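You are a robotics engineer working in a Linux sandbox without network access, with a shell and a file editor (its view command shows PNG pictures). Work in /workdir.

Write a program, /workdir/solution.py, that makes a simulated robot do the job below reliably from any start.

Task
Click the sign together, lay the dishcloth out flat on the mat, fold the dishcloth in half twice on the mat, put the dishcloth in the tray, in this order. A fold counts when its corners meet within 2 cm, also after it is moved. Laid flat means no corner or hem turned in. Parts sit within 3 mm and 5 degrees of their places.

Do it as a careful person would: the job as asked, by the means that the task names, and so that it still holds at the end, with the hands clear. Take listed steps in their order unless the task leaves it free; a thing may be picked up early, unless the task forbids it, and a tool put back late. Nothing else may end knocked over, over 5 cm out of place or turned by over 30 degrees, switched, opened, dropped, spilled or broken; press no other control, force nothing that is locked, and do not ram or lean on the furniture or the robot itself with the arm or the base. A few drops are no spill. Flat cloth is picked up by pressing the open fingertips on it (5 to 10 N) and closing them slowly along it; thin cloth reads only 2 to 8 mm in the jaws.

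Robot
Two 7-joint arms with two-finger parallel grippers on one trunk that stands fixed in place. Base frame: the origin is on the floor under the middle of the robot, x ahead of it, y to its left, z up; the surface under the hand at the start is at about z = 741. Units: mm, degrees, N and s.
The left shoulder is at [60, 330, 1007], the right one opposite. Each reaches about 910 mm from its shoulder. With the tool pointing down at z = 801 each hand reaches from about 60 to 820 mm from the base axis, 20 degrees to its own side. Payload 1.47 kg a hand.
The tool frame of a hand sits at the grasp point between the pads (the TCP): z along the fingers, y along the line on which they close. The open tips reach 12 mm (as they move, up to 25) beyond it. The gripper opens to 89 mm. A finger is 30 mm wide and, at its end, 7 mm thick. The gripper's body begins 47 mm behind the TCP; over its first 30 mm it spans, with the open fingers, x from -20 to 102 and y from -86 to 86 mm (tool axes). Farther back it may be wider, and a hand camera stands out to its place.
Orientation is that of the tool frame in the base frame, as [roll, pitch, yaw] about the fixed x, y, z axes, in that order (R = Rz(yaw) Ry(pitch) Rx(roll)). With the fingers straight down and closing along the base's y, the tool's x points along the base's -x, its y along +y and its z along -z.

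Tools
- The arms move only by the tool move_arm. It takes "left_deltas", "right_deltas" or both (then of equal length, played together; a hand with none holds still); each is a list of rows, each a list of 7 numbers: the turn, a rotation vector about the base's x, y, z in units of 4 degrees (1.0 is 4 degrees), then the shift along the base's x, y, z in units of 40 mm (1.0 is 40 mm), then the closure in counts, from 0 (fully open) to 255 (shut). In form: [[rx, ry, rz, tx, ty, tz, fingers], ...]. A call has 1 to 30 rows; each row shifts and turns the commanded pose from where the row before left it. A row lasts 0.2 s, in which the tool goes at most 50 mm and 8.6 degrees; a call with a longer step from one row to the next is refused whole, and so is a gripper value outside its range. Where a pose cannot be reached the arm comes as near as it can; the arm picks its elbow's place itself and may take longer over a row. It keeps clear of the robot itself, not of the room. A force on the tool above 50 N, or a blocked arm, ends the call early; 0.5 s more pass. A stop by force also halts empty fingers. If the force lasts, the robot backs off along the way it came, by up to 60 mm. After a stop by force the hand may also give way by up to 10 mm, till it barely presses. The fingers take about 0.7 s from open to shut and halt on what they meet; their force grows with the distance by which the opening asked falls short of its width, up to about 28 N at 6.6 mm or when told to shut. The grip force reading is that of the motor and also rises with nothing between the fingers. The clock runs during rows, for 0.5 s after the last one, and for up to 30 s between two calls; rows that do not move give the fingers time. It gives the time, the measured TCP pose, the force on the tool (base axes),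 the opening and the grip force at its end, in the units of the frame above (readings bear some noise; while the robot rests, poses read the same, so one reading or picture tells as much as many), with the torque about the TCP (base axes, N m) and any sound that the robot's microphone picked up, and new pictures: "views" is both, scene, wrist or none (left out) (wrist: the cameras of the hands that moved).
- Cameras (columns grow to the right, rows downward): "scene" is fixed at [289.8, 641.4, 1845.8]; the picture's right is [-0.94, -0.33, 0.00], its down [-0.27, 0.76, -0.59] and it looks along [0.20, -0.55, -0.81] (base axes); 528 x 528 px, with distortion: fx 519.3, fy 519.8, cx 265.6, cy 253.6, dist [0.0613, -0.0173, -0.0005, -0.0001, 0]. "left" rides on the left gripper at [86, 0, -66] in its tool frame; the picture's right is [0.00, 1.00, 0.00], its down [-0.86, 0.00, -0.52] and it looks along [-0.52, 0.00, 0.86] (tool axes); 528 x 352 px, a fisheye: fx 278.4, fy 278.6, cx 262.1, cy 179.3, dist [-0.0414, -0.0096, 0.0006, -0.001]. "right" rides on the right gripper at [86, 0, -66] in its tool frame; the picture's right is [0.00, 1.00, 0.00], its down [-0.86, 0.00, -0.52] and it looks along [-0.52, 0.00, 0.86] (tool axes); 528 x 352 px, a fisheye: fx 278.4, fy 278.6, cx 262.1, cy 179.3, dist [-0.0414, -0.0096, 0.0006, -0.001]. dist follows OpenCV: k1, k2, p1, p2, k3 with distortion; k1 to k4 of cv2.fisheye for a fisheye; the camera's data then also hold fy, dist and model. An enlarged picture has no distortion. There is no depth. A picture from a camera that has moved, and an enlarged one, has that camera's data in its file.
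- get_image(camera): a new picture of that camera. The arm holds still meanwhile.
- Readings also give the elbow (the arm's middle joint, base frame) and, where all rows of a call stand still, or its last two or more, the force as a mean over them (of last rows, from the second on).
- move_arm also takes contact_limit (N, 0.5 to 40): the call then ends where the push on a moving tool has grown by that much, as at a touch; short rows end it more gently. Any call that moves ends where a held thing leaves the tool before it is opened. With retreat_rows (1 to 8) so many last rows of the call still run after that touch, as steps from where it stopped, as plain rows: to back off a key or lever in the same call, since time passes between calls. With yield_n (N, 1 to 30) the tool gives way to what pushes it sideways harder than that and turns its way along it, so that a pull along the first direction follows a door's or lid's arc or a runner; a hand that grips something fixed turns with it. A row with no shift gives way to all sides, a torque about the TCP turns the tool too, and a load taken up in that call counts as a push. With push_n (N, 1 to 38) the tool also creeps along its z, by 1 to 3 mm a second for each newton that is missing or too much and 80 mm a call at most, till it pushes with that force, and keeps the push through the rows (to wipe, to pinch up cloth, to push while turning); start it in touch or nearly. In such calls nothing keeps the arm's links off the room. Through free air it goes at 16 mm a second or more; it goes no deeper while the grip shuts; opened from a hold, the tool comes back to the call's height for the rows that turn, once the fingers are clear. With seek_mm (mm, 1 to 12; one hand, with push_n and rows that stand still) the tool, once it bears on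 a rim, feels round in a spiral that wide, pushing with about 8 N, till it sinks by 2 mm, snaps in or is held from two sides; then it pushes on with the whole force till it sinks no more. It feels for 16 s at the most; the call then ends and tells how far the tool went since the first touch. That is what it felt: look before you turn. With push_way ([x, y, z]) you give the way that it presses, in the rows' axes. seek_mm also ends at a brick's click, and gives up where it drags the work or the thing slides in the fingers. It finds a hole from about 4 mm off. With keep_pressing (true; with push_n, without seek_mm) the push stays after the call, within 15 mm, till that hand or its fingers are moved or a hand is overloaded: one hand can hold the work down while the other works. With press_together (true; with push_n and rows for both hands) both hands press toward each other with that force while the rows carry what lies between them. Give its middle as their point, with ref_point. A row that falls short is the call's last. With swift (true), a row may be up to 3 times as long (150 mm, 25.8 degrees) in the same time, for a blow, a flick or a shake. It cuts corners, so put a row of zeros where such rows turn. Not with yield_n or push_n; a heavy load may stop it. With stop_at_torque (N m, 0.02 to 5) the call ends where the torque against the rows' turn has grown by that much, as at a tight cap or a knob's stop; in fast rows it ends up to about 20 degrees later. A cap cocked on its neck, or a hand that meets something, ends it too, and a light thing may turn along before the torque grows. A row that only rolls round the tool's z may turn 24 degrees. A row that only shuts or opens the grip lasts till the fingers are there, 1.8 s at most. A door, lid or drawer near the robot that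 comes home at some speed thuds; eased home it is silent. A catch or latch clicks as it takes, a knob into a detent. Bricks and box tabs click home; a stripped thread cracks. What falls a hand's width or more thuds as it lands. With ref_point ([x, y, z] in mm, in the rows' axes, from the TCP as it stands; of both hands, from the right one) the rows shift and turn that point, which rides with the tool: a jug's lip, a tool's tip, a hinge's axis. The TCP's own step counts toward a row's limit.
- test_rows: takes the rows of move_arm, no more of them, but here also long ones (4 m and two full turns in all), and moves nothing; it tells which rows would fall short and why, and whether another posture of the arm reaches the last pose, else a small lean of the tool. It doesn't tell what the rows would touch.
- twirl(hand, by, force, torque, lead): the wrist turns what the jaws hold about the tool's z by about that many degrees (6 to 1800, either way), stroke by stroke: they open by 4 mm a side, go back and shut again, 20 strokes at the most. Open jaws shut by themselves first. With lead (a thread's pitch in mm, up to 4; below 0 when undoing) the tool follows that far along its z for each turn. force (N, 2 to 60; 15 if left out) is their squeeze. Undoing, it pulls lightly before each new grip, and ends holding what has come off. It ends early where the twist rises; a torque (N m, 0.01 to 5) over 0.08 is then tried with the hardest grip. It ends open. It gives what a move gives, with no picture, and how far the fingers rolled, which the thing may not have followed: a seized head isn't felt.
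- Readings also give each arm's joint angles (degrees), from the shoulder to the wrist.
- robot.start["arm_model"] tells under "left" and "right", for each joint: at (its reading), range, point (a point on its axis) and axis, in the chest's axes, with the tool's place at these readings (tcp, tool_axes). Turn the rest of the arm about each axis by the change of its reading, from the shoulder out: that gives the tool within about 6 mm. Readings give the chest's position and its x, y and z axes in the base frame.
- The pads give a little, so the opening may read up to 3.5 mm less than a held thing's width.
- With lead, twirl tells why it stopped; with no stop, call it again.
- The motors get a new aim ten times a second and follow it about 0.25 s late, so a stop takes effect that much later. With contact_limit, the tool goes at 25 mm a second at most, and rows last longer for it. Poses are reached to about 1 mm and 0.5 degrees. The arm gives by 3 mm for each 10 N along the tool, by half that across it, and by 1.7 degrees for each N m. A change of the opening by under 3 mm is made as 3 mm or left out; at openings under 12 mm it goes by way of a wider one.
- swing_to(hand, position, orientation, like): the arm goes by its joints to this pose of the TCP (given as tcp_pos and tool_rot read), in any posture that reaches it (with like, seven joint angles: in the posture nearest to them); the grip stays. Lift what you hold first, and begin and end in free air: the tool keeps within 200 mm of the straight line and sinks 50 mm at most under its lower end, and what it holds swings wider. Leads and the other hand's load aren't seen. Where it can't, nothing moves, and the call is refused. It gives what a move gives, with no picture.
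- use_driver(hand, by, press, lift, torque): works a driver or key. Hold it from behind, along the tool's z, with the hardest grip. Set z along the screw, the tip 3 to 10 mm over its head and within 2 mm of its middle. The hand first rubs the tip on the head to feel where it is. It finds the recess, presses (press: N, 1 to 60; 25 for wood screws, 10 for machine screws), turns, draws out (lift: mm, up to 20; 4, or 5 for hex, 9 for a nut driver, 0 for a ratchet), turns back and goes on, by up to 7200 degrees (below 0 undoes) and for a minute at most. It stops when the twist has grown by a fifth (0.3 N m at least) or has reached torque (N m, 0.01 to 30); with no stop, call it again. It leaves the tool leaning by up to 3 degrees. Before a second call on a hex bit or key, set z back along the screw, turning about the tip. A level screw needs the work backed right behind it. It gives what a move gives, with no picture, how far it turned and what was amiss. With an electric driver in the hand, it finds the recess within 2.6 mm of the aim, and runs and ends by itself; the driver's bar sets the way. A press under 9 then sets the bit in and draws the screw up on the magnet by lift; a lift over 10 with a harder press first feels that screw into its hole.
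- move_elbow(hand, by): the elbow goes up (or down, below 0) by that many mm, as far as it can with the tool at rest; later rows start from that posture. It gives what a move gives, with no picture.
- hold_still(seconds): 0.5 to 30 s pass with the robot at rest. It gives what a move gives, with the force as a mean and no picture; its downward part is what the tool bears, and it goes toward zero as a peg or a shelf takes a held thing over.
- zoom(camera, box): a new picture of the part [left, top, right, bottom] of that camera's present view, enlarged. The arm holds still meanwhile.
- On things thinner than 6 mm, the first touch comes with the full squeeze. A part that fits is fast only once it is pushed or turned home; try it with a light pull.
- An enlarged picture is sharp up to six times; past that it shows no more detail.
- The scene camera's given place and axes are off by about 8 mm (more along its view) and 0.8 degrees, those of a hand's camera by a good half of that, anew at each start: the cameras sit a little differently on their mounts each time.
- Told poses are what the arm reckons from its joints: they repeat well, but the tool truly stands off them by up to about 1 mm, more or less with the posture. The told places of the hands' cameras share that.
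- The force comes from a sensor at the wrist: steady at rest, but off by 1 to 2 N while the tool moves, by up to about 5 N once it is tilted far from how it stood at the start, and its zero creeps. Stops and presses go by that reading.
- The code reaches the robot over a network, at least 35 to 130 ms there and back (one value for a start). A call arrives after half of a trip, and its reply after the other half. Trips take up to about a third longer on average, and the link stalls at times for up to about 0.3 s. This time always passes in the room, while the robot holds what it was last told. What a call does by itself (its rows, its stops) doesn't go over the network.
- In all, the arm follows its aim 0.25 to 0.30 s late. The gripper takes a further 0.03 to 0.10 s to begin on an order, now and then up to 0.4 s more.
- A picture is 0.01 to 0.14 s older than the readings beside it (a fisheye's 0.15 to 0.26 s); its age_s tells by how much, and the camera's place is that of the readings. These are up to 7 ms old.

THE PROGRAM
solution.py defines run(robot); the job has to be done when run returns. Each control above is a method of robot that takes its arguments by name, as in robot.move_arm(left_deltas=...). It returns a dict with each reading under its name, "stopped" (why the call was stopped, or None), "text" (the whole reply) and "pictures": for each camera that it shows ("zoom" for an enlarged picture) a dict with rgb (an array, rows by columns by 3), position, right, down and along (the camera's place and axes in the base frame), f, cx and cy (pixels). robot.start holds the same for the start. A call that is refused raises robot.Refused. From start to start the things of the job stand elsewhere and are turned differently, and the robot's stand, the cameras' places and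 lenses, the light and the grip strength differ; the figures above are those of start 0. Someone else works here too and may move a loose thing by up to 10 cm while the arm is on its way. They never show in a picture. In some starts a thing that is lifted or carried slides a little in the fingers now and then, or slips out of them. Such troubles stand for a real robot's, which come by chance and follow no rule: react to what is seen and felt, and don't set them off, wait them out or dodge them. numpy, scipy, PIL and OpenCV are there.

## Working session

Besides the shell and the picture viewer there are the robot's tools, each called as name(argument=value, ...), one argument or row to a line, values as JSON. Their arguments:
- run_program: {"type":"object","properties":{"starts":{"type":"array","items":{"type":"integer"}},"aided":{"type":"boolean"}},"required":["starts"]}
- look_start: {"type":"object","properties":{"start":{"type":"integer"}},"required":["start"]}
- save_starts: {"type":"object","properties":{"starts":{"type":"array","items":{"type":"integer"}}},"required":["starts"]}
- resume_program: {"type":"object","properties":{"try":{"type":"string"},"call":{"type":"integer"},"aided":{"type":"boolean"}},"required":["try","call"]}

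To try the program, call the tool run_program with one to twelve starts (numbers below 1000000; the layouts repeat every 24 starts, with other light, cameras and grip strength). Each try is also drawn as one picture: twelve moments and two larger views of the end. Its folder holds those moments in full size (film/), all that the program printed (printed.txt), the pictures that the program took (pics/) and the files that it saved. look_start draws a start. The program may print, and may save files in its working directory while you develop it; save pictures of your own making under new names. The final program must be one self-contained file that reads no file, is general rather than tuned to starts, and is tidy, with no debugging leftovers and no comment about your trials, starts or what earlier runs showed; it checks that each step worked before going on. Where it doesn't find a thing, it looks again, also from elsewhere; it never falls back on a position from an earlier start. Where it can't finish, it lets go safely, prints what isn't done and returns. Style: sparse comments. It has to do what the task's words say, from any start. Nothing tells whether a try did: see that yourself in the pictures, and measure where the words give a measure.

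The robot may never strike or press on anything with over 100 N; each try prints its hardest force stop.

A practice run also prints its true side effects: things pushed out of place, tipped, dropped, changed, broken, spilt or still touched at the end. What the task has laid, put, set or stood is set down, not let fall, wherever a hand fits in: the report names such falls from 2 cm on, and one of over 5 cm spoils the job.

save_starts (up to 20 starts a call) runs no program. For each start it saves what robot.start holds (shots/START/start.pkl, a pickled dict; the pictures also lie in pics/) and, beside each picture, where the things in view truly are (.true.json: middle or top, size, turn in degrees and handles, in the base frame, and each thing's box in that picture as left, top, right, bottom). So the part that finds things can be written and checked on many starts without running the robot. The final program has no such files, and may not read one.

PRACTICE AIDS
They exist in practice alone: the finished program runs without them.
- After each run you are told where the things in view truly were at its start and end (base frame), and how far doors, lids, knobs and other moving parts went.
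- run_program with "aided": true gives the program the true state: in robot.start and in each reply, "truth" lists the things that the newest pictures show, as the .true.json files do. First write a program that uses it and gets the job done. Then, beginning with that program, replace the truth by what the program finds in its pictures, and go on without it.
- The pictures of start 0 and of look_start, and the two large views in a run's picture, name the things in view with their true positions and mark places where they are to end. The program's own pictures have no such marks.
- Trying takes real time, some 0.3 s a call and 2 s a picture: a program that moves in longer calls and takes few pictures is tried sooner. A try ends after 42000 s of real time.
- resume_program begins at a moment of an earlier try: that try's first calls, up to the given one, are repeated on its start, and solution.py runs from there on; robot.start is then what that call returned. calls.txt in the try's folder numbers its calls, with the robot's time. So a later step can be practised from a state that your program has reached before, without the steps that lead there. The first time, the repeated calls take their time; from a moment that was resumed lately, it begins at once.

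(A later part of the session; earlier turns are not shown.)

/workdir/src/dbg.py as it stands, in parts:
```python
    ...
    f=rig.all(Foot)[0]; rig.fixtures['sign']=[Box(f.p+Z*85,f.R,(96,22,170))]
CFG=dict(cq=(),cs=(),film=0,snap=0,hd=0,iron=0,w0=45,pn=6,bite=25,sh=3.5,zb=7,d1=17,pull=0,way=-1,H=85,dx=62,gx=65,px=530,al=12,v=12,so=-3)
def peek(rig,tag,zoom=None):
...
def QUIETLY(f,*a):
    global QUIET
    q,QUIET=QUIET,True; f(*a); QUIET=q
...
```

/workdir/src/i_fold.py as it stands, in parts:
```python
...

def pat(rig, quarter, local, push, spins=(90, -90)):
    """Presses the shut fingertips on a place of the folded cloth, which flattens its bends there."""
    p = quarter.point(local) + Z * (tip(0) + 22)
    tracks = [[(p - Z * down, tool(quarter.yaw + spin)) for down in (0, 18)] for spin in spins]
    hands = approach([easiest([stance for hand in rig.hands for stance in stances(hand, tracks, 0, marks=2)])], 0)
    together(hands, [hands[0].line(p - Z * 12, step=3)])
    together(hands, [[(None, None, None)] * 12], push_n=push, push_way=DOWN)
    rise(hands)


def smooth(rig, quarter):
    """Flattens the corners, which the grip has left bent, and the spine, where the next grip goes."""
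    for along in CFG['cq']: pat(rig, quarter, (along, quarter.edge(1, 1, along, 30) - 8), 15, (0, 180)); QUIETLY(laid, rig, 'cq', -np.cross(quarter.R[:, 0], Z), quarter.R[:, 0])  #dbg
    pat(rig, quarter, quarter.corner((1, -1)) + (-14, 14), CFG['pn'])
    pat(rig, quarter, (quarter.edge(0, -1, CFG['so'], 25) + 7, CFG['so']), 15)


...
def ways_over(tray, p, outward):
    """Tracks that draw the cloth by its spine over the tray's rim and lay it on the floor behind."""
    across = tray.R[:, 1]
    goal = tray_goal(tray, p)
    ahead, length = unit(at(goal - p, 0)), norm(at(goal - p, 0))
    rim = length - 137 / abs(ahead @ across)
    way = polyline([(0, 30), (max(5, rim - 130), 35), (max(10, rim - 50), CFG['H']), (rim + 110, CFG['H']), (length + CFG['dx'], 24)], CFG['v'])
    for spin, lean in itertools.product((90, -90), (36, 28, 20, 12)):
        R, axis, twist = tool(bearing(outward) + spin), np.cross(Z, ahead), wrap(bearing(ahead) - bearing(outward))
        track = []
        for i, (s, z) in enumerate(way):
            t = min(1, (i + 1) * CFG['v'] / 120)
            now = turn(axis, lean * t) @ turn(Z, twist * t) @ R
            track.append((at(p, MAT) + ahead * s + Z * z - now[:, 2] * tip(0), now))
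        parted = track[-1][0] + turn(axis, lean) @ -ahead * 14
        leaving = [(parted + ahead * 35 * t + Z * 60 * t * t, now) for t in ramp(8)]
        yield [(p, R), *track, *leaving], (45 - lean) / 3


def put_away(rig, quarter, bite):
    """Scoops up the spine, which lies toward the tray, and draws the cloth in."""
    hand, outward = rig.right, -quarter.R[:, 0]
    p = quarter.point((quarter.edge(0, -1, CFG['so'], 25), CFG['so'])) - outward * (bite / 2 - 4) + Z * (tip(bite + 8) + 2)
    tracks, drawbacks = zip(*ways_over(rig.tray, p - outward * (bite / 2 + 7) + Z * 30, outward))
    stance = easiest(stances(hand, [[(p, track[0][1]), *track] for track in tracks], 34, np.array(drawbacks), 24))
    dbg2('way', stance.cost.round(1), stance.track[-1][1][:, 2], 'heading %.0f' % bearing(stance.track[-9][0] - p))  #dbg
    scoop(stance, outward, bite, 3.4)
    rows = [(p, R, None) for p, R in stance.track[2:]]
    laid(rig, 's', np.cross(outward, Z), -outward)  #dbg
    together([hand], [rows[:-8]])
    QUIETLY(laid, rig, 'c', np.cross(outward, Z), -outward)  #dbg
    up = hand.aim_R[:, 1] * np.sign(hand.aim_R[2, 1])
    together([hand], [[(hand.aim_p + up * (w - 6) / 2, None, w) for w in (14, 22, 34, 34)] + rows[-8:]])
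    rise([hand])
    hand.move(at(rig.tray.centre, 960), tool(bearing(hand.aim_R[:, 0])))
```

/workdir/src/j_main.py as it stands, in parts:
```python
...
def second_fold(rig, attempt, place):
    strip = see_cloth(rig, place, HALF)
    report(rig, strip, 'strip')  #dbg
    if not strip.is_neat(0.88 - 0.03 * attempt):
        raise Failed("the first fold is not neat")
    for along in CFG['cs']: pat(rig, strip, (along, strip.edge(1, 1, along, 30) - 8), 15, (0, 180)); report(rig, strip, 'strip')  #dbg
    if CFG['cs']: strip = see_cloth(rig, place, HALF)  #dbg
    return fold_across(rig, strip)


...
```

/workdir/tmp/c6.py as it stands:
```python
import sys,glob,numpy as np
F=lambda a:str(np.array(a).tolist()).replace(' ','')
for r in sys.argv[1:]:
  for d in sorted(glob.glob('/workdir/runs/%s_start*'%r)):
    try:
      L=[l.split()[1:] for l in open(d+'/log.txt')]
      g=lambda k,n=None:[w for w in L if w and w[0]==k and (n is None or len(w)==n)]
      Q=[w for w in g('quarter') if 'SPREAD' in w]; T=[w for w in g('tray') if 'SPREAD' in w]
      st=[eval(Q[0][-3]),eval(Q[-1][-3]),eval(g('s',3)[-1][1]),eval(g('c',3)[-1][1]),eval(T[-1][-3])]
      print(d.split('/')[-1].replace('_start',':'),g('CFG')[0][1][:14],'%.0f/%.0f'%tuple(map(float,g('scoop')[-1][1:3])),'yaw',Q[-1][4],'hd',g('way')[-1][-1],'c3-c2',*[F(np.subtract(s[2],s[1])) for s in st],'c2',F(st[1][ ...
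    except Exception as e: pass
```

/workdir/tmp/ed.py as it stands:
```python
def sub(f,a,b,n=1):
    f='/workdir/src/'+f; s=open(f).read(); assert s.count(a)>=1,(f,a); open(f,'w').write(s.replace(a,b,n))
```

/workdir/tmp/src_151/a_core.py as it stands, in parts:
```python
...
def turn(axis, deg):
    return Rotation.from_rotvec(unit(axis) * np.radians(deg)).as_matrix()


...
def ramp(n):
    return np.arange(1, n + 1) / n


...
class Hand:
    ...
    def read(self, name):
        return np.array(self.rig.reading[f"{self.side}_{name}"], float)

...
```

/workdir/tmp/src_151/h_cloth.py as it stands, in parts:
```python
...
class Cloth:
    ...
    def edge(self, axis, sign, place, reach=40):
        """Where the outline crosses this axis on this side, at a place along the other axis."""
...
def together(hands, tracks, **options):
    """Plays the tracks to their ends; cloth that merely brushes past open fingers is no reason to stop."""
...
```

run_program(
  starts=[72,79,76,86,95,77,80,85,94,75,82,78],
  aided=true,
)

```text
start 72: the program ran to its end; ended at 347 s after 196 calls; force stops 0; side effects: none; picture: runs/153_start72/film.png
truly, at the start (base frame, mm): card frame middle [678.0, -317.0, 769.0], turned -164.0 degrees; offer card middle [693.0, 149.0, 778.0], turned -87.0 degrees; header clip middle [689.0, 272.0, 755.0], turned 82.0 degrees; sign post middle [685.0, -209.0, 749.0], turned 176.0 degrees; sign post middle [670.0, -111.0, 749.0], turned 98.0 degrees; dishcloth middle [458.0, 253.0, 739.0], its own corners [[316.0, 462.0, 741.0], [273.0, 199.0, 674.0], [592.0, 52.0, 742.0], [691.0, 315.0, 741.0]], 100% lying open; mat top [490.0, -100.0, 741.0], turned -90.0 degrees; show tray top [545.0, -543.0, 744.0], turned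 -80.0 degrees
truly, at the end (base frame, mm): card frame middle [678.0, -317.0, 769.0], turned -164.0 degrees; offer card middle [693.0, 149.0, 778.0], turned -87.0 degrees; header clip middle [689.0, 272.0, 755.0], turned 82.0 degrees; sign post middle [685.0, -211.0, 749.0], turned -94.0 degrees; sign post middle [670.0, -111.0, 749.0], turned 98.0 degrees; dishcloth middle [553.0, -520.0, 751.0], its own corners [[594.0, -423.0, 765.0], [577.0, -422.0, 773.0], [587.0, -415.0, 777.0], [591.0, -417.0, 771.0]], 26% lying open; mat top [490.0, -100.0, 741.0], turned -90.0 degrees; show tray top [545.0, -543.0, 744.0], turned -80.0 degrees; tray middle [545.0, -543.0, 771.0], turned -80.0 degrees

start 79: the program ran to its end; ended at 305 s after 165 calls; force stops 0; side effects: none; picture: runs/153_start79/film.png
truly, at the start (base frame, mm): card frame middle [712.0, -244.0, 768.0], turned 175.0 degrees; offer card middle [581.0, 219.0, 778.0], turned -60.0 degrees; header clip middle [592.0, 334.0, 755.0], turned -137.0 degrees; sign post middle [651.0, -147.0, 749.0], turned -98.0 degrees; sign post middle [597.0, -94.0, 749.0], turned 95.0 degrees; dishcloth middle [361.0, 337.0, 739.0], its own corners [[212.0, 542.0, 741.0], [173.0, 276.0, 679.0], [502.0, 141.0, 742.0], [592.0, 407.0, 741.0]], 100% lying open; mat top [390.0, -50.0, 741.0], turned -90.0 degrees; show tray top [499.0, -434.0, 744.0], turned -95.0 degrees; card block middle [579.0, 218.0, 750.0], turned -60.0 degrees; sign foot middle [615.0, 50.0, 752.0], turned -90.0 degrees; leaflet middle [812.0, 90.0, 873.0], turned -90.0 degrees
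truly, at the end (base frame, mm): card frame middle [712.0, -244.0, 768.0], turned 175.0 degrees; offer card middle [581.0, 219.0, 778.0], turned -60.0 degrees; header clip middle [586.0, 335.0, 755.0], turned -144.0 degrees; sign post middle [651.0, -147.0, 749.0], turned -98.0 degrees; sign post middle [597.0, -94.0, 749.0], turned 95.0 degrees; dishcloth middle [429.0, -413.0, 751.0], its own corners [[486.0, -321.0, 769.0], [477.0, -320.0, 769.0], [476.0, -316.0, 772.0], [479.0, -317.0, 768.0]], 26% lying open; mat top [390.0, -50.0, 741.0], turned -90.0 degrees; show tray top [499.0, -434.0, 744.0], turned -95.0 degrees; tray middle [499.0, -434.0, 771.0], turned -95.0 degrees

start 76: the program ran to its end; ended at 471 s after 267 calls; force stops 0; side effects: none; picture: runs/153_start76/film.png
truly, at the start (base frame, mm): card frame middle [619.0, -209.0, 769.0], turned 18.0 degrees; offer card middle [644.0, 78.0, 778.0], turned -92.0 degrees; header clip middle [706.0, 148.0, 755.0], turned 96.0 degrees; sign post middle [659.0, -328.0, 749.0], turned 115.0 degrees; sign post middle [742.0, -320.0, 749.0], turned -153.0 degrees; dishcloth middle [402.0, 270.0, 739.0], its own corners [[249.0, 472.0, 741.0], [223.0, 204.0, 671.0], [547.0, 77.0, 742.0], [631.0, 345.0, 741.0]], 100% lying open; mat top [440.0, -150.0, 741.0], turned -90.0 degrees; show tray top [490.0, -585.0, 744.0], turned -92.0 degrees
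truly, at the end (base frame, mm): card frame middle [619.0, -209.0, 769.0], turned 18.0 degrees; offer card middle [644.0, 78.0, 778.0], turned -92.0 degrees; header clip middle [706.0, 148.0, 755.0], turned 96.0 degrees; sign post middle [659.0, -328.0, 749.0], turned 115.0 degrees; sign post middle [742.0, -320.0, 749.0], turned -153.0 degrees; dishcloth middle [407.0, -567.0, 751.0], its own corners [[463.0, -475.0, 761.0], [456.0, -475.0, 764.0], [458.0, -469.0, 770.0], [462.0, -469.0, 768.0]], 26% lying open; mat top [440.0, -150.0, 741.0], turned -90.0 degrees; show tray top [490.0, -585.0, 744.0], turned -92.0 degrees; tray middle [490.0, -585.0, 771.0], turned -92.0 degrees
Trying again: not all layers of the cloth were taken.

start 86: the program ran to its end; ended at 331 s after 181 calls; force stops 0; side effects: none; picture: runs/153_start86/film.png
truly, at the start (base frame, mm): card frame middle [751.0, -263.0, 768.0], turned -141.0 degrees; offer card middle [763.0, 161.0, 778.0], turned -71.0 degrees; header clip middle [779.0, 326.0, 755.0], turned -79.0 degrees; sign post middle [690.0, 205.0, 749.0], turned -34.0 degrees; sign post middle [721.0, -60.0, 749.0], turned 54.0 degrees; dishcloth middle [510.0, 308.0, 739.0], its own corners [[378.0, 523.0, 741.0], [322.0, 264.0, 675.0], [637.0, 106.0, 742.0], [741.0, 358.0, 741.0]], 100% lying open; mat top [540.0, -50.0, 741.0], turned -90.0 degrees; show tray top [629.0, -493.0, 744.0], turned -84.0 degrees
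truly, at the end (base frame, mm): card frame middle [751.0, -263.0, 768.0], turned -141.0 degrees; offer card middle [763.0, 161.0, 778.0], turned -71.0 degrees; header clip middle [779.0, 326.0, 755.0], turned -79.0 degrees; sign post middle [690.0, 205.0, 749.0], turned -34.0 degrees; sign post middle [721.0, -60.0, 749.0], turned 54.0 degrees; dishcloth middle [552.0, -481.0, 751.0], its own corners [[605.0, -382.0, 764.0], [592.0, -384.0, 771.0], [594.0, -382.0, 769.0], [594.0, -383.0, 764.0]], 25% lying open; mat top [540.0, -50.0, 741.0], turned -90.0 degrees; show tray top [629.0, -493.0, 744.0], turned -84.0 degrees; tray middle [629.0, -493.0, 771.0], turned -84.0 degrees

start 95: the program ran to its end; ended at 529 s after 289 calls; force stops 0; side effects: none; picture: runs/153_start95/film.png
truly, at the start (base frame, mm): card frame middle [769.0, -265.0, 768.0], turned -172.0 degrees; offer card middle [757.0, 193.0, 778.0], turned -61.0 degrees; header clip middle [639.0, 404.0, 755.0], turned -21.0 degrees; sign post middle [698.0, -104.0, 749.0], turned 169.0 degrees; sign post middle [768.0, 85.0, 749.0], turned 62.0 degrees; dishcloth middle [460.0, 263.0, 740.0], its own corners [[267.0, 393.0, 703.0], [269.0, 113.0, 731.0], [666.0, 141.0, 741.0], [633.0, 399.0, 772.0]], 100% lying open; mat top [490.0, -50.0, 741.0], turned -90.0 degrees; show tray top [537.0, -486.0, 744.0], turned -103.0 degrees; tray middle [537.0, -486.0, 771.0], turned -103.0 degrees; card block middle [756.0, 192.0, 750.0], turned -61.0 degrees; sign foot middle [715.0, 50.0, 752.0], turned -90.0 degrees
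truly, at the end (base frame, mm): card frame middle [769.0, -265.0, 768.0], turned -172.0 degrees; offer card middle [757.0, 193.0, 778.0], turned -61.0 degrees; header clip middle [639.0, 404.0, 755.0], turned -21.0 degrees; sign post middle [698.0, -104.0, 749.0], turned 169.0 degrees; sign post middle [768.0, 85.0, 749.0], turned 62.0 degrees; dishcloth middle [465.0, -455.0, 751.0], its own corners [[535.0, -371.0, 761.0], [514.0, -362.0, 775.0], [521.0, -361.0, 775.0], [523.0, -363.0, 771.0]], 26% lying open; mat top [490.0, -50.0, 741.0], turned -90.0 degrees; show tray top [537.0, -486.0, 744.0], turned -103.0 degrees; tray middle [537.0, -486.0, 771.0], turned -103.0 degrees
Trying again: not all layers of the cloth were taken.
Trying again: not all layers of the cloth were taken.

start 77: the program ran to its end; ended at 326 s after 183 calls; force stops 0; side effects: none; picture: runs/153_start77/film.png
truly, at the start (base frame, mm): card frame middle [683.0, -55.0, 768.0], turned -178.0 degrees; offer card middle [697.0, 162.0, 778.0], turned -103.0 degrees; header clip middle [634.0, 251.0, 755.0], turned 95.0 degrees; sign post middle [738.0, -223.0, 749.0], turned 125.0 degrees; sign post middle [677.0, -166.0, 749.0], turned -86.0 degrees; dishcloth middle [400.0, 307.0, 739.0], its own corners [[221.0, 406.0, 675.0], [227.0, 132.0, 738.0], [622.0, 213.0, 741.0], [561.0, 488.0, 741.0]], 100% lying open; mat top [440.0, -50.0, 741.0], turned -90.0 degrees; show tray top [524.0, -487.0, 744.0], turned -81.0 degrees; sign foot middle [665.0, 50.0, 752.0], turned -90.0 degrees; card block middle [696.0, 162.0, 750.0], turned -103.0 degrees; tray middle [524.0, -487.0, 771.0], turned -81.0 degrees
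truly, at the end (base frame, mm): card frame middle [683.0, -55.0, 768.0], turned -178.0 degrees; offer card middle [697.0, 162.0, 778.0], turned -103.0 degrees; header clip middle [634.0, 251.0, 755.0], turned 95.0 degrees; sign post middle [738.0, -223.0, 749.0], turned 125.0 degrees; sign post middle [677.0, -166.0, 749.0], turned -86.0 degrees; dishcloth middle [517.0, -468.0, 750.0], its own corners [[568.0, -370.0, 764.0], [563.0, -371.0, 762.0], [557.0, -363.0, 773.0], [562.0, -366.0, 765.0]], 27% lying open; mat top [440.0, -50.0, 741.0], turned -90.0 degrees; show tray top [524.0, -487.0, 744.0], turned -81.0 degrees; tray middle [524.0, -487.0, 771.0], turned -81.0 degrees

start 80: the program ran to its end; ended at 534 s after 290 calls; force stops 0; side effects: none; picture: runs/153_start80/film.png
truly, at the start (base frame, mm): card frame middle [684.0, -127.0, 768.0], turned -114.0 degrees; offer card middle [679.0, 257.0, 778.0], turned -88.0 degrees; header clip middle [702.0, 403.0, 755.0], turned 6.0 degrees; sign post middle [610.0, 261.0, 749.0], turned -27.0 degrees; sign post middle [803.0, -183.0, 749.0], turned 130.0 degrees; dishcloth middle [409.0, 314.0, 740.0], its own corners [[273.0, 526.0, 741.0], [222.0, 265.0, 677.0], [545.0, 121.0, 742.0], [633.0, 347.0, 741.0]], 97% lying open; mat top [440.0, 0.0, 741.0], turned -90.0 degrees; show tray top [522.0, -421.0, 744.0], turned -87.0 degrees; card block middle [677.0, 256.0, 750.0], turned -88.0 degrees; sign foot middle [665.0, 100.0, 752.0], turned -90.0 degrees; tray middle [522.0, -421.0, 771.0], turned -87.0 degrees
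truly, at the end (base frame, mm): card frame middle [684.0, -127.0, 768.0], turned -114.0 degrees; offer card middle [679.0, 257.0, 778.0], turned -88.0 degrees; header clip middle [702.0, 403.0, 755.0], turned 6.0 degrees; sign post middle [610.0, 261.0, 749.0], turned -27.0 degrees; sign post middle [803.0, -183.0, 749.0], turned 130.0 degrees; dishcloth middle [452.0, -399.0, 751.0], its own corners [[514.0, -309.0, 762.0], [485.0, -305.0, 779.0], [498.0, -303.0, 778.0], [500.0, -304.0, 773.0]], 27% lying open; mat top [440.0, 0.0, 741.0], turned -90.0 degrees; show tray top [522.0, -421.0, 744.0], turned -87.0 degrees; tray middle [522.0, -421.0, 771.0], turned -87.0 degrees
Trying again: not all layers of the cloth were taken.

start 85: the program ran to its end; ended at 319 s after 176 calls; force stops 0; side effects: none; picture: runs/153_start85/film.png
truly, at the start (base frame, mm): card frame middle [709.0, -202.0, 768.0], turned -128.0 degrees; offer card middle [615.0, 223.0, 778.0], turned -64.0 degrees; header clip middle [547.0, 405.0, 755.0], turned 57.0 degrees; sign post middle [599.0, -66.0, 775.0], turned -109.0 degrees; sign post middle [591.0, -142.0, 749.0], turned -141.0 degrees; dishcloth middle [373.0, 349.0, 742.0], its own corners [[222.0, 549.0, 741.0], [165.0, 282.0, 697.0], [521.0, 160.0, 742.0], [585.0, 426.0, 751.0]], 100% lying open; mat top [390.0, -50.0, 741.0], turned -90.0 degrees; show tray top [501.0, -437.0, 744.0], turned -84.0 degrees; card block middle [613.0, 223.0, 750.0], turned -64.0 degrees; sign foot middle [615.0, 50.0, 752.0], turned -90.0 degrees; tray middle [501.0, -437.0, 771.0], turned -84.0 degrees; leaflet middle [774.0, 87.0, 873.0], turned -91.0 degrees
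truly, at the end (base frame, mm): card frame middle [709.0, -202.0, 768.0], turned -128.0 degrees; offer card middle [615.0, 223.0, 778.0], turned -64.0 degrees; header clip middle [547.0, 405.0, 755.0], turned 57.0 degrees; sign post middle [599.0, -66.0, 775.0], turned -109.0 degrees; sign post middle [591.0, -142.0, 749.0], turned -141.0 degrees; dishcloth middle [441.0, -427.0, 750.0], its own corners [[496.0, -330.0, 758.0], [486.0, -328.0, 763.0], [498.0, -326.0, 760.0], [500.0, -327.0, 757.0]], 26% lying open; mat top [390.0, -50.0, 741.0], turned -90.0 degrees; show tray top [501.0, -437.0, 744.0], turned -84.0 degrees; tray middle [501.0, -437.0, 771.0], turned -84.0 degrees

start 94: the program ran to its end; ended at 470 s after 246 calls; force stops 0; side effects: none; picture: runs/153_start94/film.png
truly, at the start (base frame, mm): card frame middle [702.0, -204.0, 768.0], turned -170.0 degrees; offer card middle [639.0, 302.0, 778.0], turned -62.0 degrees; header clip middle [679.0, 409.0, 755.0], turned 107.0 degrees; sign post middle [761.0, -99.0, 749.0], turned -139.0 degrees; sign post middle [645.0, -81.0, 749.0], turned -127.0 degrees; dishcloth middle [405.0, 338.0, 739.0], its own corners [[227.0, 515.0, 731.0], [223.0, 237.0, 686.0], [576.0, 168.0, 742.0], [620.0, 446.0, 741.0]], 100% lying open; mat top [440.0, 0.0, 741.0], turned -90.0 degrees; show tray top [540.0, -423.0, 744.0], turned -98.0 degrees; card block middle [637.0, 301.0, 750.0], turned -62.0 degrees; tray middle [540.0, -423.0, 771.0], turned -98.0 degrees; sign foot middle [665.0, 100.0, 752.0], turned -90.0 degrees
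truly, at the end (base frame, mm): card frame middle [702.0, -204.0, 768.0], turned -170.0 degrees; offer card middle [639.0, 302.0, 778.0], turned -62.0 degrees; header clip middle [679.0, 409.0, 755.0], turned 107.0 degrees; sign post middle [761.0, -99.0, 749.0], turned -139.0 degrees; sign post middle [645.0, -81.0, 749.0], turned -127.0 degrees; dishcloth middle [471.0, -398.0, 751.0], its own corners [[531.0, -311.0, 761.0], [516.0, -305.0, 772.0], [523.0, -301.0, 777.0], [525.0, -303.0, 770.0]], 26% lying open; mat top [440.0, 0.0, 741.0], turned -90.0 degrees; show tray top [540.0, -423.0, 744.0], turned -98.0 degrees; tray middle [540.0, -423.0, 771.0], turned -98.0 degrees
Trying again: not all layers of the cloth were taken.

start 75: the program ran to its end; ended at 502 s after 275 calls; force stops 0; side effects: none; picture: runs/153_start75/film.png
truly, at the start (base frame, mm): card frame middle [620.0, -316.0, 769.0], turned -156.0 degrees; offer card middle [679.0, 106.0, 778.0], turned -88.0 degrees; header clip middle [637.0, 122.0, 755.0], turned -90.0 degrees; sign post middle [657.0, -143.0, 749.0], turned 165.0 degrees; sign post middle [663.0, -226.0, 749.0], turned -94.0 degrees; dishcloth middle [408.0, 213.0, 740.0], its own corners [[218.0, 345.0, 702.0], [217.0, 64.0, 725.0], [614.0, 87.0, 741.0], [593.0, 368.0, 741.0]], 100% lying open; mat top [440.0, -150.0, 741.0], turned -90.0 degrees; show tray top [544.0, -545.0, 744.0], turned -101.0 degrees; card block middle [677.0, 106.0, 750.0], turned -88.0 degrees; sign foot middle [665.0, -50.0, 752.0], turned -90.0 degrees; leaflet middle [838.0, -18.0, 873.0], turned -98.0 degrees
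truly, at the end (base frame, mm): card frame middle [620.0, -316.0, 769.0], turned -156.0 degrees; offer card middle [679.0, 106.0, 778.0], turned -88.0 degrees; header clip middle [637.0, 122.0, 755.0], turned -90.0 degrees; sign post middle [657.0, -143.0, 749.0], turned 165.0 degrees; sign post middle [663.0, -226.0, 749.0], turned -94.0 degrees; dishcloth middle [466.0, -513.0, 752.0], its own corners [[511.0, -423.0, 773.0], [496.0, -415.0, 780.0], [503.0, -416.0, 780.0], [506.0, -417.0, 774.0]], 26% lying open; mat top [440.0, -150.0, 741.0], turned -90.0 degrees; show tray top [544.0, -545.0, 744.0], turned -101.0 degrees; tray middle [544.0, -545.0, 771.0], turned -101.0 degrees
Trying again: not all layers of the cloth were taken.

start 82: the program ran to its end; ended at 330 s after 183 calls; force stops 0; side effects: none; picture: runs/153_start82/film.png
truly, at the start (base frame, mm): card frame middle [700.0, -240.0, 768.0], turned -79.0 degrees; offer card middle [743.0, 162.0, 778.0], turned -100.0 degrees; header clip middle [721.0, 269.0, 755.0], turned -3.0 degrees; sign post middle [676.0, -98.0, 750.0], turned -20.0 degrees; sign post middle [767.0, -70.0, 749.0], turned 109.0 degrees; dishcloth middle [461.0, 312.0, 740.0], its own corners [[267.0, 431.0, 698.0], [274.0, 153.0, 736.0], [673.0, 198.0, 741.0], [637.0, 477.0, 741.0]], 100% lying open; mat top [490.0, -50.0, 741.0], turned -90.0 degrees; show tray top [592.0, -472.0, 744.0], turned -91.0 degrees; sign foot middle [715.0, 50.0, 752.0], turned -90.0 degrees
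truly, at the end (base frame, mm): card frame middle [700.0, -240.0, 768.0], turned -79.0 degrees; offer card middle [743.0, 162.0, 778.0], turned -100.0 degrees; header clip middle [721.0, 269.0, 755.0], turned -3.0 degrees; sign post middle [676.0, -98.0, 750.0], turned -20.0 degrees; sign post middle [767.0, -70.0, 749.0], turned 109.0 degrees; dishcloth middle [514.0, -451.0, 752.0], its own corners [[573.0, -359.0, 765.0], [555.0, -358.0, 772.0], [563.0, -353.0, 776.0], [565.0, -355.0, 771.0]], 27% lying open; mat top [490.0, -50.0, 741.0], turned -90.0 degrees; show tray top [592.0, -472.0, 744.0], turned -91.0 degrees; tray middle [592.0, -472.0, 772.0], turned -91.0 degrees

start 78: the program ran to its end; ended at 425 s after 230 calls; force stops 0; side effects: none; picture: runs/153_start78/film.png
truly, at the start (base frame, mm): card frame middle [730.0, -184.0, 768.0], turned 11.0 degrees; offer card middle [705.0, 273.0, 778.0], turned -88.0 degrees; header clip middle [632.0, 271.0, 755.0], turned 58.0 degrees; sign post middle [732.0, 163.0, 749.0], turned -108.0 degrees; sign post middle [698.0, 32.0, 749.0], turned -12.0 degrees; dishcloth middle [421.0, 375.0, 740.0], its own corners [[241.0, 553.0, 741.0], [213.0, 275.0, 709.0], [593.0, 205.0, 742.0], [638.0, 483.0, 741.0]], 100% lying open; mat top [440.0, 50.0, 741.0], turned -90.0 degrees; show tray top [475.0, -394.0, 744.0], turned -90.0 degrees; tray middle [475.0, -394.0, 771.0], turned -90.0 degrees; sign foot middle [665.0, 150.0, 752.0], turned -90.0 degrees; card block middle [703.0, 273.0, 750.0], turned -88.0 degrees
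truly, at the end (base frame, mm): card frame middle [730.0, -184.0, 768.0], turned 11.0 degrees; offer card middle [705.0, 273.0, 778.0], turned -88.0 degrees; header clip middle [632.0, 271.0, 755.0], turned 58.0 degrees; sign post middle [732.0, 163.0, 749.0], turned -108.0 degrees; sign post middle [698.0, 32.0, 749.0], turned -12.0 degrees; dishcloth middle [445.0, -380.0, 751.0], its own corners [[508.0, -293.0, 755.0], [501.0, -286.0, 761.0], [507.0, -284.0, 760.0], [505.0, -284.0, 758.0]], 26% lying open; mat top [440.0, 50.0, 741.0], turned -90.0 degrees; show tray top [475.0, -394.0, 744.0], turned -90.0 degrees; tray middle [475.0, -394.0, 771.0], turned -90.0 degrees
Trying again: not all layers of the cloth were taken.
```

```bash
cd /workdir && python3 tmp/c6.py 153; for s in 86 77 85 82; do grep -E "^#[0-9]+ strip" runs/153_start$s/log.txt | awk '{printf "%s%s ", $(NF-1), $NF}'; echo; done; grep -h FAILED runs/153_*/log.txt | cut -c1-100
```

```text
153:72 so=4,cq=(82,30 4/3 yaw 102 hd -81 c3-c2 [3,-4,7] [0,-5,6] [-1,-7,6] [-16,-4,-8] [-16,-6,-8] c2 [8,0,2] [12,-4,-4] 19
153:75 so=4,cq=(82,30 6/4 yaw 100 hd -85 c3-c2 [4,-6,11] [-1,-8,10] [-3,-10,11] [-13,-10,-8] [-13,-11,-7] c2 [2,0,2] [7,2,0] 18
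153:76 so=4,cq=(82,30 7/3 yaw 90 hd -93 c3-c2 [7,10,2] [-4,-4,2] [-5,-4,2] [-7,-1,-2] [-7,-1,-3] c2 [-1,0,1] [3,-6,-6] 12
153:77 so=4,cs=(-180, 7/4 yaw 105 hd -81 c3-c2 [6,8,4] [-2,2,1] [-1,3,2] [-5,-1,2] [-5,0,2] c2 [-1,-4,2] [-4,-9,-11] 16
153:78 so=4,cq=(82,) 3/3 yaw 98 hd -90 c3-c2 [5,-2,12] [1,-5,7] [-1,-6,7] [-5,-8,-6] [-7,-7,-6] c2 [1,-1,2] [6,-2,1] 12
153:79 so=4,cq=(82,) 7/3 yaw 96 hd -85 c3-c2 [7,6,10] [-1,0,10] [-1,-1,10] [-7,-2,0] [-9,-2,0] c2 [1,-2,1] [0,-4,-3] 12
153:80 so=4,cq=(82,30 6/3 yaw 102 hd -88 c3-c2 [5,8,9] [-5,-5,9] [-5,-5,9] [-27,-10,-17] [-28,-8,-17] c2 [3,-3,2] [13,0,1] 34
153:82 so=4,cs=(-180, 3/3 yaw 98 hd -87 c3-c2 [4,9,4] [-4,3,2] [-5,-3,2] [-18,-3,-6] [-18,-3,-7] c2 [2,-1,2] [9,-4,-4] 19
153:85 so=4,cs=(-180, 4/4 yaw 102 hd -84 c3-c2 [6,9,3] [-3,4,2] [-3,2,1] [-9,-4,-4] [-10,-3,-5] c2 [7,-1,2] [12,-1,3] 15
153:86 so=4,cs=(-180, 3/3 yaw 102 hd -84 c3-c2 [5,8,1] [-2,3,2] [-3,3,2] [-13,-1,-7] [-13,0,-7] c2 [1,-5,2] [2,-2,2] 15
153:94 so=4,cq=(82,) 9/3 yaw 94 hd -86 c3-c2 [5,-2,7] [2,-3,7] [-4,-10,8] [-14,-7,-10] [-14,-7,-11] c2 [5,-7,2] [7,-4,-5] 20
153:95 so=4,cq=(82,) 8/3 yaw 90 hd -93 c3-c2 [7,8,6] [-5,-5,5] [-9,-12,5] [-21,-9,-14] [-21,-9,-14] c2 [4,-2,2] [7,-1,0] 27
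strip[[8,203,1],[7,209,2],[71,-188,3],[67,-195,2]] [0,-6][5,-6] strip[[8,203,1],[7,209,2],[71,-188,3],[67,-195,2]] [0,-6][5,-6] strip[[7,202,1],[6,208,2],[71,-188,3],[69,-195,2]] [0,-6][3,-7] strip[[6,200,1],[5,207,2],[72,-189,3],[71,-196,2]] [0,-7][2,-7] 
strip[[37,206,1],[34,212,2],[122,-181,3],[118,-189,2]] [-2,-6][6,-7] strip[[36,204,1],[33,209,2],[121,-183,3],[118,-190,2]] [-2,-5][4,-6] strip[[35,203,1],[32,208,2],[122,-184,3],[121,-191,2]] [-2,-5][2,-7] strip[[33,201,1],[30,206,2],[123,-184,3],[122,-192,2]] [-2,-5][3,-8] 
strip[[47,225,1],[45,230,2],[113,-165,3],[109,-173,2]] [-1,-5][5,-7] strip[[46,223,1],[44,227,2],[113,-167,3],[110,-174,2]] [-1,-4][4,-6] strip[[45,222,1],[43,226,2],[113,-167,3],[111,-175,2]] [-1,-4][3,-8] strip[[42,220,1],[41,224,2],[115,-169,3],[113,-176,2]] [0,-4][3,-7] 
strip[[65,201,1],[64,206,2],[94,-194,3],[90,-202,2]] [-1,-5][4,-8] strip[[64,199,1],[62,204,2],[94,-196,3],[90,-203,2]] [-2,-5][4,-7] strip[[62,198,1],[61,203,2],[94,-196,3],[92,-204,2]] [-1,-5][2,-8] strip[[61,197,1],[59,202,2],[95,-197,3],[93,-204,2]] [-2,-5][2,-7] 
#178 FAILED not all layers of the cloth were taken < scoop put_away into_tray persist do_cloth
#181 FAILED not all layers of the cloth were taken < scoop put_away into_tray persist do_cloth
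#150 FAILED not all layers of the cloth were taken < scoop put_away into_tray persist do_cloth
#200 FAILED not all layers of the cloth were taken < scoop put_away into_tray persist do_cloth
#169 FAILED not all layers of the cloth were taken < scoop put_away into_tray persist do_cloth
#150 FAILED not all layers of the cloth were taken < scoop put_away into_tray persist do_cloth
#212 FAILED not all layers of the cloth were taken < scoop put_away into_tray persist do_cloth
```

```bash
cd /workdir && sed -i "s/'c3-c2',\*\[F(np.subtract(s\[2\],s\[1\])) for s in st\],'c2',F(st\[1\]\[1\]),F(st\[4\]\[1\])/*[k+' '+' '.join(F(np.subtract(s[i],s[j]) if j else s[i]) for s in (st[1],st[2],st[4])) for k,i,j in (('c0',0,0),('c2',1,0),('c32',2,1))]/; s/'yaw',Q\[-1\]\[4\],'hd',g('way')\[-1\]\[-1\],//" tmp/c6.py && python3 tmp/c6.py 149 150 151 | grep -v iron
```

```text
149:72 so=22,bite=25 8/7 c0 [20,-4,0] [19,-5,0] [13,-2,-5] c2 [0,-6,2] [-1,-8,2] [-12,-13,-20] c32 [1,4,8] [0,3,9] [-4,0,4] 33
149:73 so=22,bite=30, 7/4 c0 [1,-4,-2] [2,-4,-2] [-1,-3,-6] c2 [14,8,0] [13,6,1] [10,1,3] c32 [11,-22,18] [1,-19,16] [-7,-13,-4] 15
149:74 so=0,bite=25,p 4/4 c0 [-2,-9,0] [-2,-9,0] [1,1,-2] c2 [21,2,4] [20,1,5] [17,-1,-3] c32 [7,2,8] [3,-2,6] [-6,1,2] 18
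149:75 so=-22,bite=25 13/11 c0 [0,-4,-1] [0,-4,-1] [-1,-5,-10] c2 [4,-2,2] [1,-4,2] [-4,-7,-6] c32 [9,7,8] [-7,-8,6] [-6,-2,2] 14
149:76 so=22,bite=25, 8/6 c0 [-2,1,-2] [-2,1,-2] [-4,0,-2] c2 [-3,-2,0] [-4,-3,0] [-8,-7,-10] c32 [2,-3,2] [2,-2,2] [-2,-1,1] 16
149:77 so=22,bite=30 7/6 c0 [0,-4,-1] [0,-5,-1] [-2,-3,-7] c2 [0,-3,2] [0,-4,2] [-12,-14,-16] c32 [5,6,1] [3,5,1] [-2,1,2] 24
149:78 so=0,bite=25 4/4 c0 [-1,-4,-2] [-1,-4,-1] [-1,-1,-4] c2 [2,1,0] [2,0,2] [2,-3,-1] c32 [3,-1,8] [0,-4,7] [-5,-4,-3] 9
149:79 so=22,bite=25, 8/6 c0 [-1,-5,-1] [-1,-6,-1] [-3,-1,-4] c2 [3,-2,2] [3,-5,2] [-7,-10,-11] c32 [4,5,8] [4,6,8] [-4,0,4] 16
149:80 so=22,bite=30 7/7 c0 [-1,-5,-1] [0,-6,-1] [-2,-5,-9] c2 [1,-3,2] [2,-4,2] [-12,-14,-13] c32 [8,10,8] [4,9,9] [-5,3,5] 23
149:82 so=-22,bite=30 4/4 c0 [0,-6,-1] [0,-6,-1] [1,-1,-4] c2 [2,-2,2] [1,-2,2] [2,-3,-1] c32 [3,-2,7] [2,-4,7] [-3,-1,0] 5
149:83 so=0,bite=30,p 4/4 c0 [1,2,-1] [2,2,-1] [-2,-2,-3] c2 [3,10,0] [2,7,1] [4,-2,0] c32 [16,-13,19] [9,-15,18] [0,-3,-1] 7
149:85 so=22,bite=25, 8/5 c0 [-3,-9,0] [-3,-9,0] [-3,-3,-6] c2 [5,-4,2] [6,-5,2] [-2,-9,-11] c32 [7,-2,10] [7,-1,9] [0,0,3] 14
150:72 o1=42,off=0,zb 6/3 c0 [-1,-3,-1] [-1,-2,-1] [-3,-2,-5] c2 [9,-2,2] [8,-2,2] [9,-3,-3] c32 [1,-3,8] [-1,-6,8] [-20,-7,-9] 23
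150:74 o1=42,off=0,zb 4/4 c0 [-2,-5,-1] [-1,-5,-1] [-1,0,-4] c2 [2,-2,2] [2,-2,2] [3,-4,-5] c32 [0,1,7] [1,-1,7] [-4,0,1] 7
150:75 o1=42,off=-5,z 4/4 c0 [1,-3,-2] [1,-2,-2] [-3,-3,-6] c2 [-15,-4,0] [-14,-4,0] [-10,-7,-8] c32 [3,6,6] [1,4,6] [-1,4,6] 15
150:76 o1=50,off=-5,z 13/12 c0 [-2,-3,-1] [-2,-3,-1] [-5,-12,-14] c2 [3,0,2] [2,0,2] [-1,-20,-9] c32 [9,10,7] [6,8,7] [1,9,8] 22
150:77 o1=42,off=5,zb 7/5 c0 [-1,-5,-1] [-2,-6,-1] [-2,-2,-6] c2 [4,-6,2] [1,-11,2] [-7,-14,-17] c32 [3,8,5] [1,4,6] [0,6,6] 23
150:78 o1=42,off=-5,z 8/4 c0 [4,-5,-1] [3,-5,-1] [3,-5,-4] c2 [-12,14,0] [-14,11,0] [-18,3,6] c32 [9,-6,8] [5,-11,9] [1,-9,2] 24
150:79 o1=50,off=5,zb 12/6 c0 [-2,-2,-1] [-2,-2,-1] [-2,-3,-6] c2 [1,-1,2] [-3,-6,2] [-14,-10,-11] c32 [6,8,7] [4,6,8] [1,5,6] 20
150:83 o1=42,off=0,zb 7/3 c0 [0,-3,-1] [-2,-2,-1] [-2,-1,-3] c2 [3,2,2] [2,0,2] [5,-1,0] c32 [3,-1,6] [2,-2,6] [-6,-3,-4] 8
150:90 o1=42,off=-5,z 5/4 c0 [63,-15,0] [63,-18,0] [62,5,15] c2 [5,-79,7] [2,-78,7] [6,4,8] c32 [10,28,10] [12,28,9] [3,-24,-10] 64
150:91 o1=42,off=0,zb 6/6 c0 [-1,-4,-1] [-2,-4,-1] [-4,-5,-8] c2 [2,-1,2] [0,-3,2] [2,-9,-7] c32 [6,12,4] [3,9,5] [1,7,7] 12
151:75 snap=1,hd=15 4/4 c0 [0,-5,-1] [0,-5,-1] [-2,-1,-4] c2 [3,-1,2] [2,-1,2] [3,-4,-5] c32 [2,3,7] [1,-1,7] [-3,0,3] 7
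151:76 snap=1,hd=15 6/5 c0 [-1,-2,-1] [-2,-1,-1] [-2,-1,-2] c2 [1,-1,2] [-1,-4,2] [-7,-11,-10] c32 [7,9,5] [4,7,5] [1,5,8] 17
151:77 snap=1,d1=10 3/3 c0 [0,-5,-1] [0,-5,-2] [-2,-4,-6] c2 [1,0,2] [0,-1,1] [3,0,1] c32 [5,10,5] [-3,-1,6] [-11,-7,-8] 16
151:80 snap=1,hd=15 3/3 c0 [0,-5,-1] [0,-5,-1] [0,-2,-5] c2 [2,0,3] [2,0,3] [7,-1,1] c32 [-1,-3,2] [-3,-5,4] [-11,-6,-7] 15
151:82 snap=1,d1=10 7/4 c0 [2,-4,-1] [2,-4,-2] [-1,-5,-10] c2 [2,6,1] [3,7,0] [-4,3,6] c32 [4,8,7] [1,6,7] [-3,4,7] 27
151:85 snap=1,d1=10 4/4 c0 [-2,-5,-1] [-2,-5,-1] [-2,-1,-4] c2 [6,3,1] [6,3,3] [6,0,1] c32 [2,-2,8] [1,-4,6] [-9,-4,-6] 12
151:94 snap=1,d1=10 5/4 c0 [-1,-5,-1] [-1,-5,-1] [-3,-4,-7] c2 [7,5,2] [8,3,2] [13,0,0] c32 [3,5,3] [-4,-2,3] [-9,-3,-2] 18
```

```bash
cd /workdir; ls dev/ | tr '\n' ' '; grep -l "lean" dev/*.py | tr '\n' ' '; grep -h "CFG" runs/131_start*/log.txt runs/131_start*/printed.txt 2>/dev/null | sort -u | cut -c1-100
```

```text
base.py cfgs.txt e1.py e10.py e11.py e12.py e13.py e14.py e15.py e16.py e17.py e18.py e19.py e2.py e20.py e21.py e22.py e23.py e24.py e25.py e26.py e27.py e28.py e29.py e3.py e30.py e31.py e32.py e33.py e34.py e35.py e36.py e37.py e38.py e39.py e4.py e40.py e41.py e42.py e43.py e44.py e45.py e46.py e47.py e48.py e5.py e50.py e51.py e52.py e53.py e54.py e55.py e56.py e57.py e58.py e59.py e6.py e60.py e61.py e62.py e63.py e64.py e65.py e66.py e67.py e68.py e69.py e7.py e70.py e71.py e72.py e73.py e74.py e75.py e8.py e9.py lock old_dbg_A.py old_fold_127.py old_fold_A.py old_fold_B.py old_fold_B2.py patch1.py dev/e50.py dev/e53.py dev/e58.py dev/e61.py dev/e62.py dev/e63.py dev/e64.py dev/e65.py dev/e72.py dev/old_fold_127.py dev/old_fold_A.py dev/old_fold_B.py dev/old_fold_B2.py #0 CFG al=0,so=-20,H=100,v=20
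#0 CFG al=0,so=-20,H=120,v=10
#0 CFG al=0,so=0,H=120,v=20
#0 CFG al=0,so=0,H=80,v=10
#0 CFG al=0,so=0,H=80,v=20
#0 CFG al=0,so=20,H=80,v=10
#0 CFG al=12,so=-20,H=120,v=10
#0 CFG al=12,so=-20,H=80,v=20
#0 CFG al=12,so=0,H=100,v=10
#0 CFG al=12,so=20,H=100,v=10
#0 CFG al=12,so=20,H=100,v=20
#0 CFG al=12,so=20,H=120,v=20
```

```bash
cd /workdir/tmp && python3 - <<'E'
from ed import sub
import re
for f in ('i_fold.py','j_main.py'):
    s=open('../src/'+f).read(); s=''.join(l for l in s.splitlines(True) if "CFG['cq']" not in l and "CFG['cs']" not in l); open('../src/'+f,'w').write(s)
sub('i_fold.py','def pat(rig, quarter, local, push, spins=(90, -90)):','def pat(rig, quarter, local, push):')
sub('i_fold.py','for down in (0, 18)] for spin in spins]','for down in (0, 18)] for spin in (90, -90)]')
sub('i_fold.py',"    pat(rig, quarter, (quarter.edge(0, -1, CFG['so'], 25) + 7, CFG['so']), 15)","    if CFG['iron']: pat(rig, quarter, (quarter.edge(0, -1, CFG['so'], 25) + 7, CFG['so']), CFG['iron'])")
sub('i_fold.py','''        for i, (s, z) in enumerate(way):
            t = min(1, (i + 1) * CFG['v'] / 120)
            now = turn(axis, lean * t) @ turn(Z, twist * t) @ R
''','''        leans = np.r_[CFG['ln'] * np.minimum(1, np.arange(1, len(way) - 1) / 7), CFG['ln'] + (lean - CFG['ln']) * ramp(14)]
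        for i, ((s, z), leaning) in enumerate(zip([*way, *way[-1:].repeat(12, 0)], leans)):
            now = turn(axis, leaning) @ turn(Z, twist * min(1, (i + 1) / 10)) @ R
''')
sub('dbg.py','CFG=dict(cq=(),cs=(),','CFG=dict(ln=-30,')
sub('i_fold.py','''    together([hand], [rows[:-8]])
''','''    for part in (rows[:14], rows[14:22], rows[22:-20]): together([hand], [part]); QUIETLY(laid, rig, 'w', np.cross(outward, Z), -outward)  #dbg
    rows = rows[-20:]  #dbg
    together([hand], [rows[:-8]])
''')
E
cd ..; cat > dev/cfgs.txt <<'E'
72 ln=-35
79 ln=-35
76 ln=-35
86 ln=-15
95 ln=-35,iron=8
77 ln=-35
80 ln=-35,iron=8
85 ln=-35,iron=8
94 ln=-15
75 ln=-35,iron=8
82 ln=-35
78 ln=-15
E
./mk.sh e69; sed -n '/^def ways_over/,/^def put_away/p' src/i_fold.py; ls tmp/*.py | tr '\n' ' '
```

```text
def ways_over(tray, p, outward):
    """Tracks that draw the cloth by its spine over the tray's rim and lay it on the floor behind."""
    across = tray.R[:, 1]
    goal = tray_goal(tray, p)
    ahead, length = unit(at(goal - p, 0)), norm(at(goal - p, 0))
    rim = length - 137 / abs(ahead @ across)
    way = polyline([(0, 30), (max(5, rim - 130), 35), (max(10, rim - 50), CFG['H']), (rim + 110, CFG['H']), (length + CFG['dx'], 24)], CFG['v'])
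    for spin, lean in itertools.product((90, -90), (36, 28, 20, 12)):
        R, axis, twist = tool(bearing(outward) + spin), np.cross(Z, ahead), wrap(bearing(ahead) - bearing(outward))
        track = []
        leans = np.r_[CFG['ln'] * np.minimum(1, np.arange(1, len(way) - 1) / 7), CFG['ln'] + (lean - CFG['ln']) * ramp(14)]
        for i, ((s, z), leaning) in enumerate(zip([*way, *way[-1:].repeat(12, 0)], leans)):
            now = turn(axis, leaning) @ turn(Z, twist * min(1, (i + 1) / 10)) @ R
            track.append((at(p, MAT) + ahead * s + Z * z - now[:, 2] * tip(0), now))
        parted = track[-1][0] + turn(axis, lean) @ -ahead * 14
        leaving = [(parted + ahead * 35 * t + Z * 60 * t * t, now) for t in ramp(8)]
        yield [(p, R), *track, *leaving], (45 - lean) / 3


def put_away(rig, quarter, bite):
tmp/ba.py tmp/c2.py tmp/c3.py tmp/c4.py tmp/c5.py tmp/c6.py tmp/cal.py tmp/coll.py tmp/design.py tmp/dims.py tmp/e1.py tmp/e2.py tmp/e3.py tmp/e4.py tmp/e5.py tmp/e6.py tmp/e7.py tmp/ed.py tmp/final_144.py tmp/fish.py tmp/i_fold_book.py tmp/lib.py tmp/mont.py tmp/new_si.py tmp/p.py tmp/p147.py tmp/p147b.py tmp/p148.py tmp/rect.py tmp/sol_prev.py tmp/summ.py tmp/t.py tmp/t132.py tmp/t139.py tmp/t2.py tmp/t3.py tmp/t4.py tmp/t5.py tmp/t81.py tmp/t_146.py tmp/t_9293.py tmp/t_book.py tmp/t_cal.py tmp/t_cal2.py tmp/t_cal3.py tmp/t_cal4.py tmp/t_cal5.py tmp/t_cal6.py tmp/t_cart.py tmp/t_dbg.py tmp/t_drop.py tmp/t_ex.py tmp/t_f2.py tmp/t_f2b.py tmp/t_fA.py tmp/t_fB.py tmp/t_ho.py tmp/t_hunt0.py tmp/t_hunt1.py tmp/t_letter.py tmp/t_mc.py tmp/t_mesh.py tmp/t_odd.py tmp/t_out.py tmp/t_pm.py tmp/t_pm2.py tmp/t_route.py tmp/t_si.py tmp/t_side.py tmp/t_side2.py tmp/t_stuck.py tmp/t_stuck2.py tmp/t_sw.py tmp/t_swing.py tmp/t_swing2.py tmp/t_tr.py tmp/t_tray.py tmp/t_tray2.py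 tmp/t_way.py tmp/tcov.py tmp/tdet.py tmp/tmat.py tmp/tplan.py tmp/tput.py tmp/trec.py tmp/tslide.py tmp/tsur.py 
```

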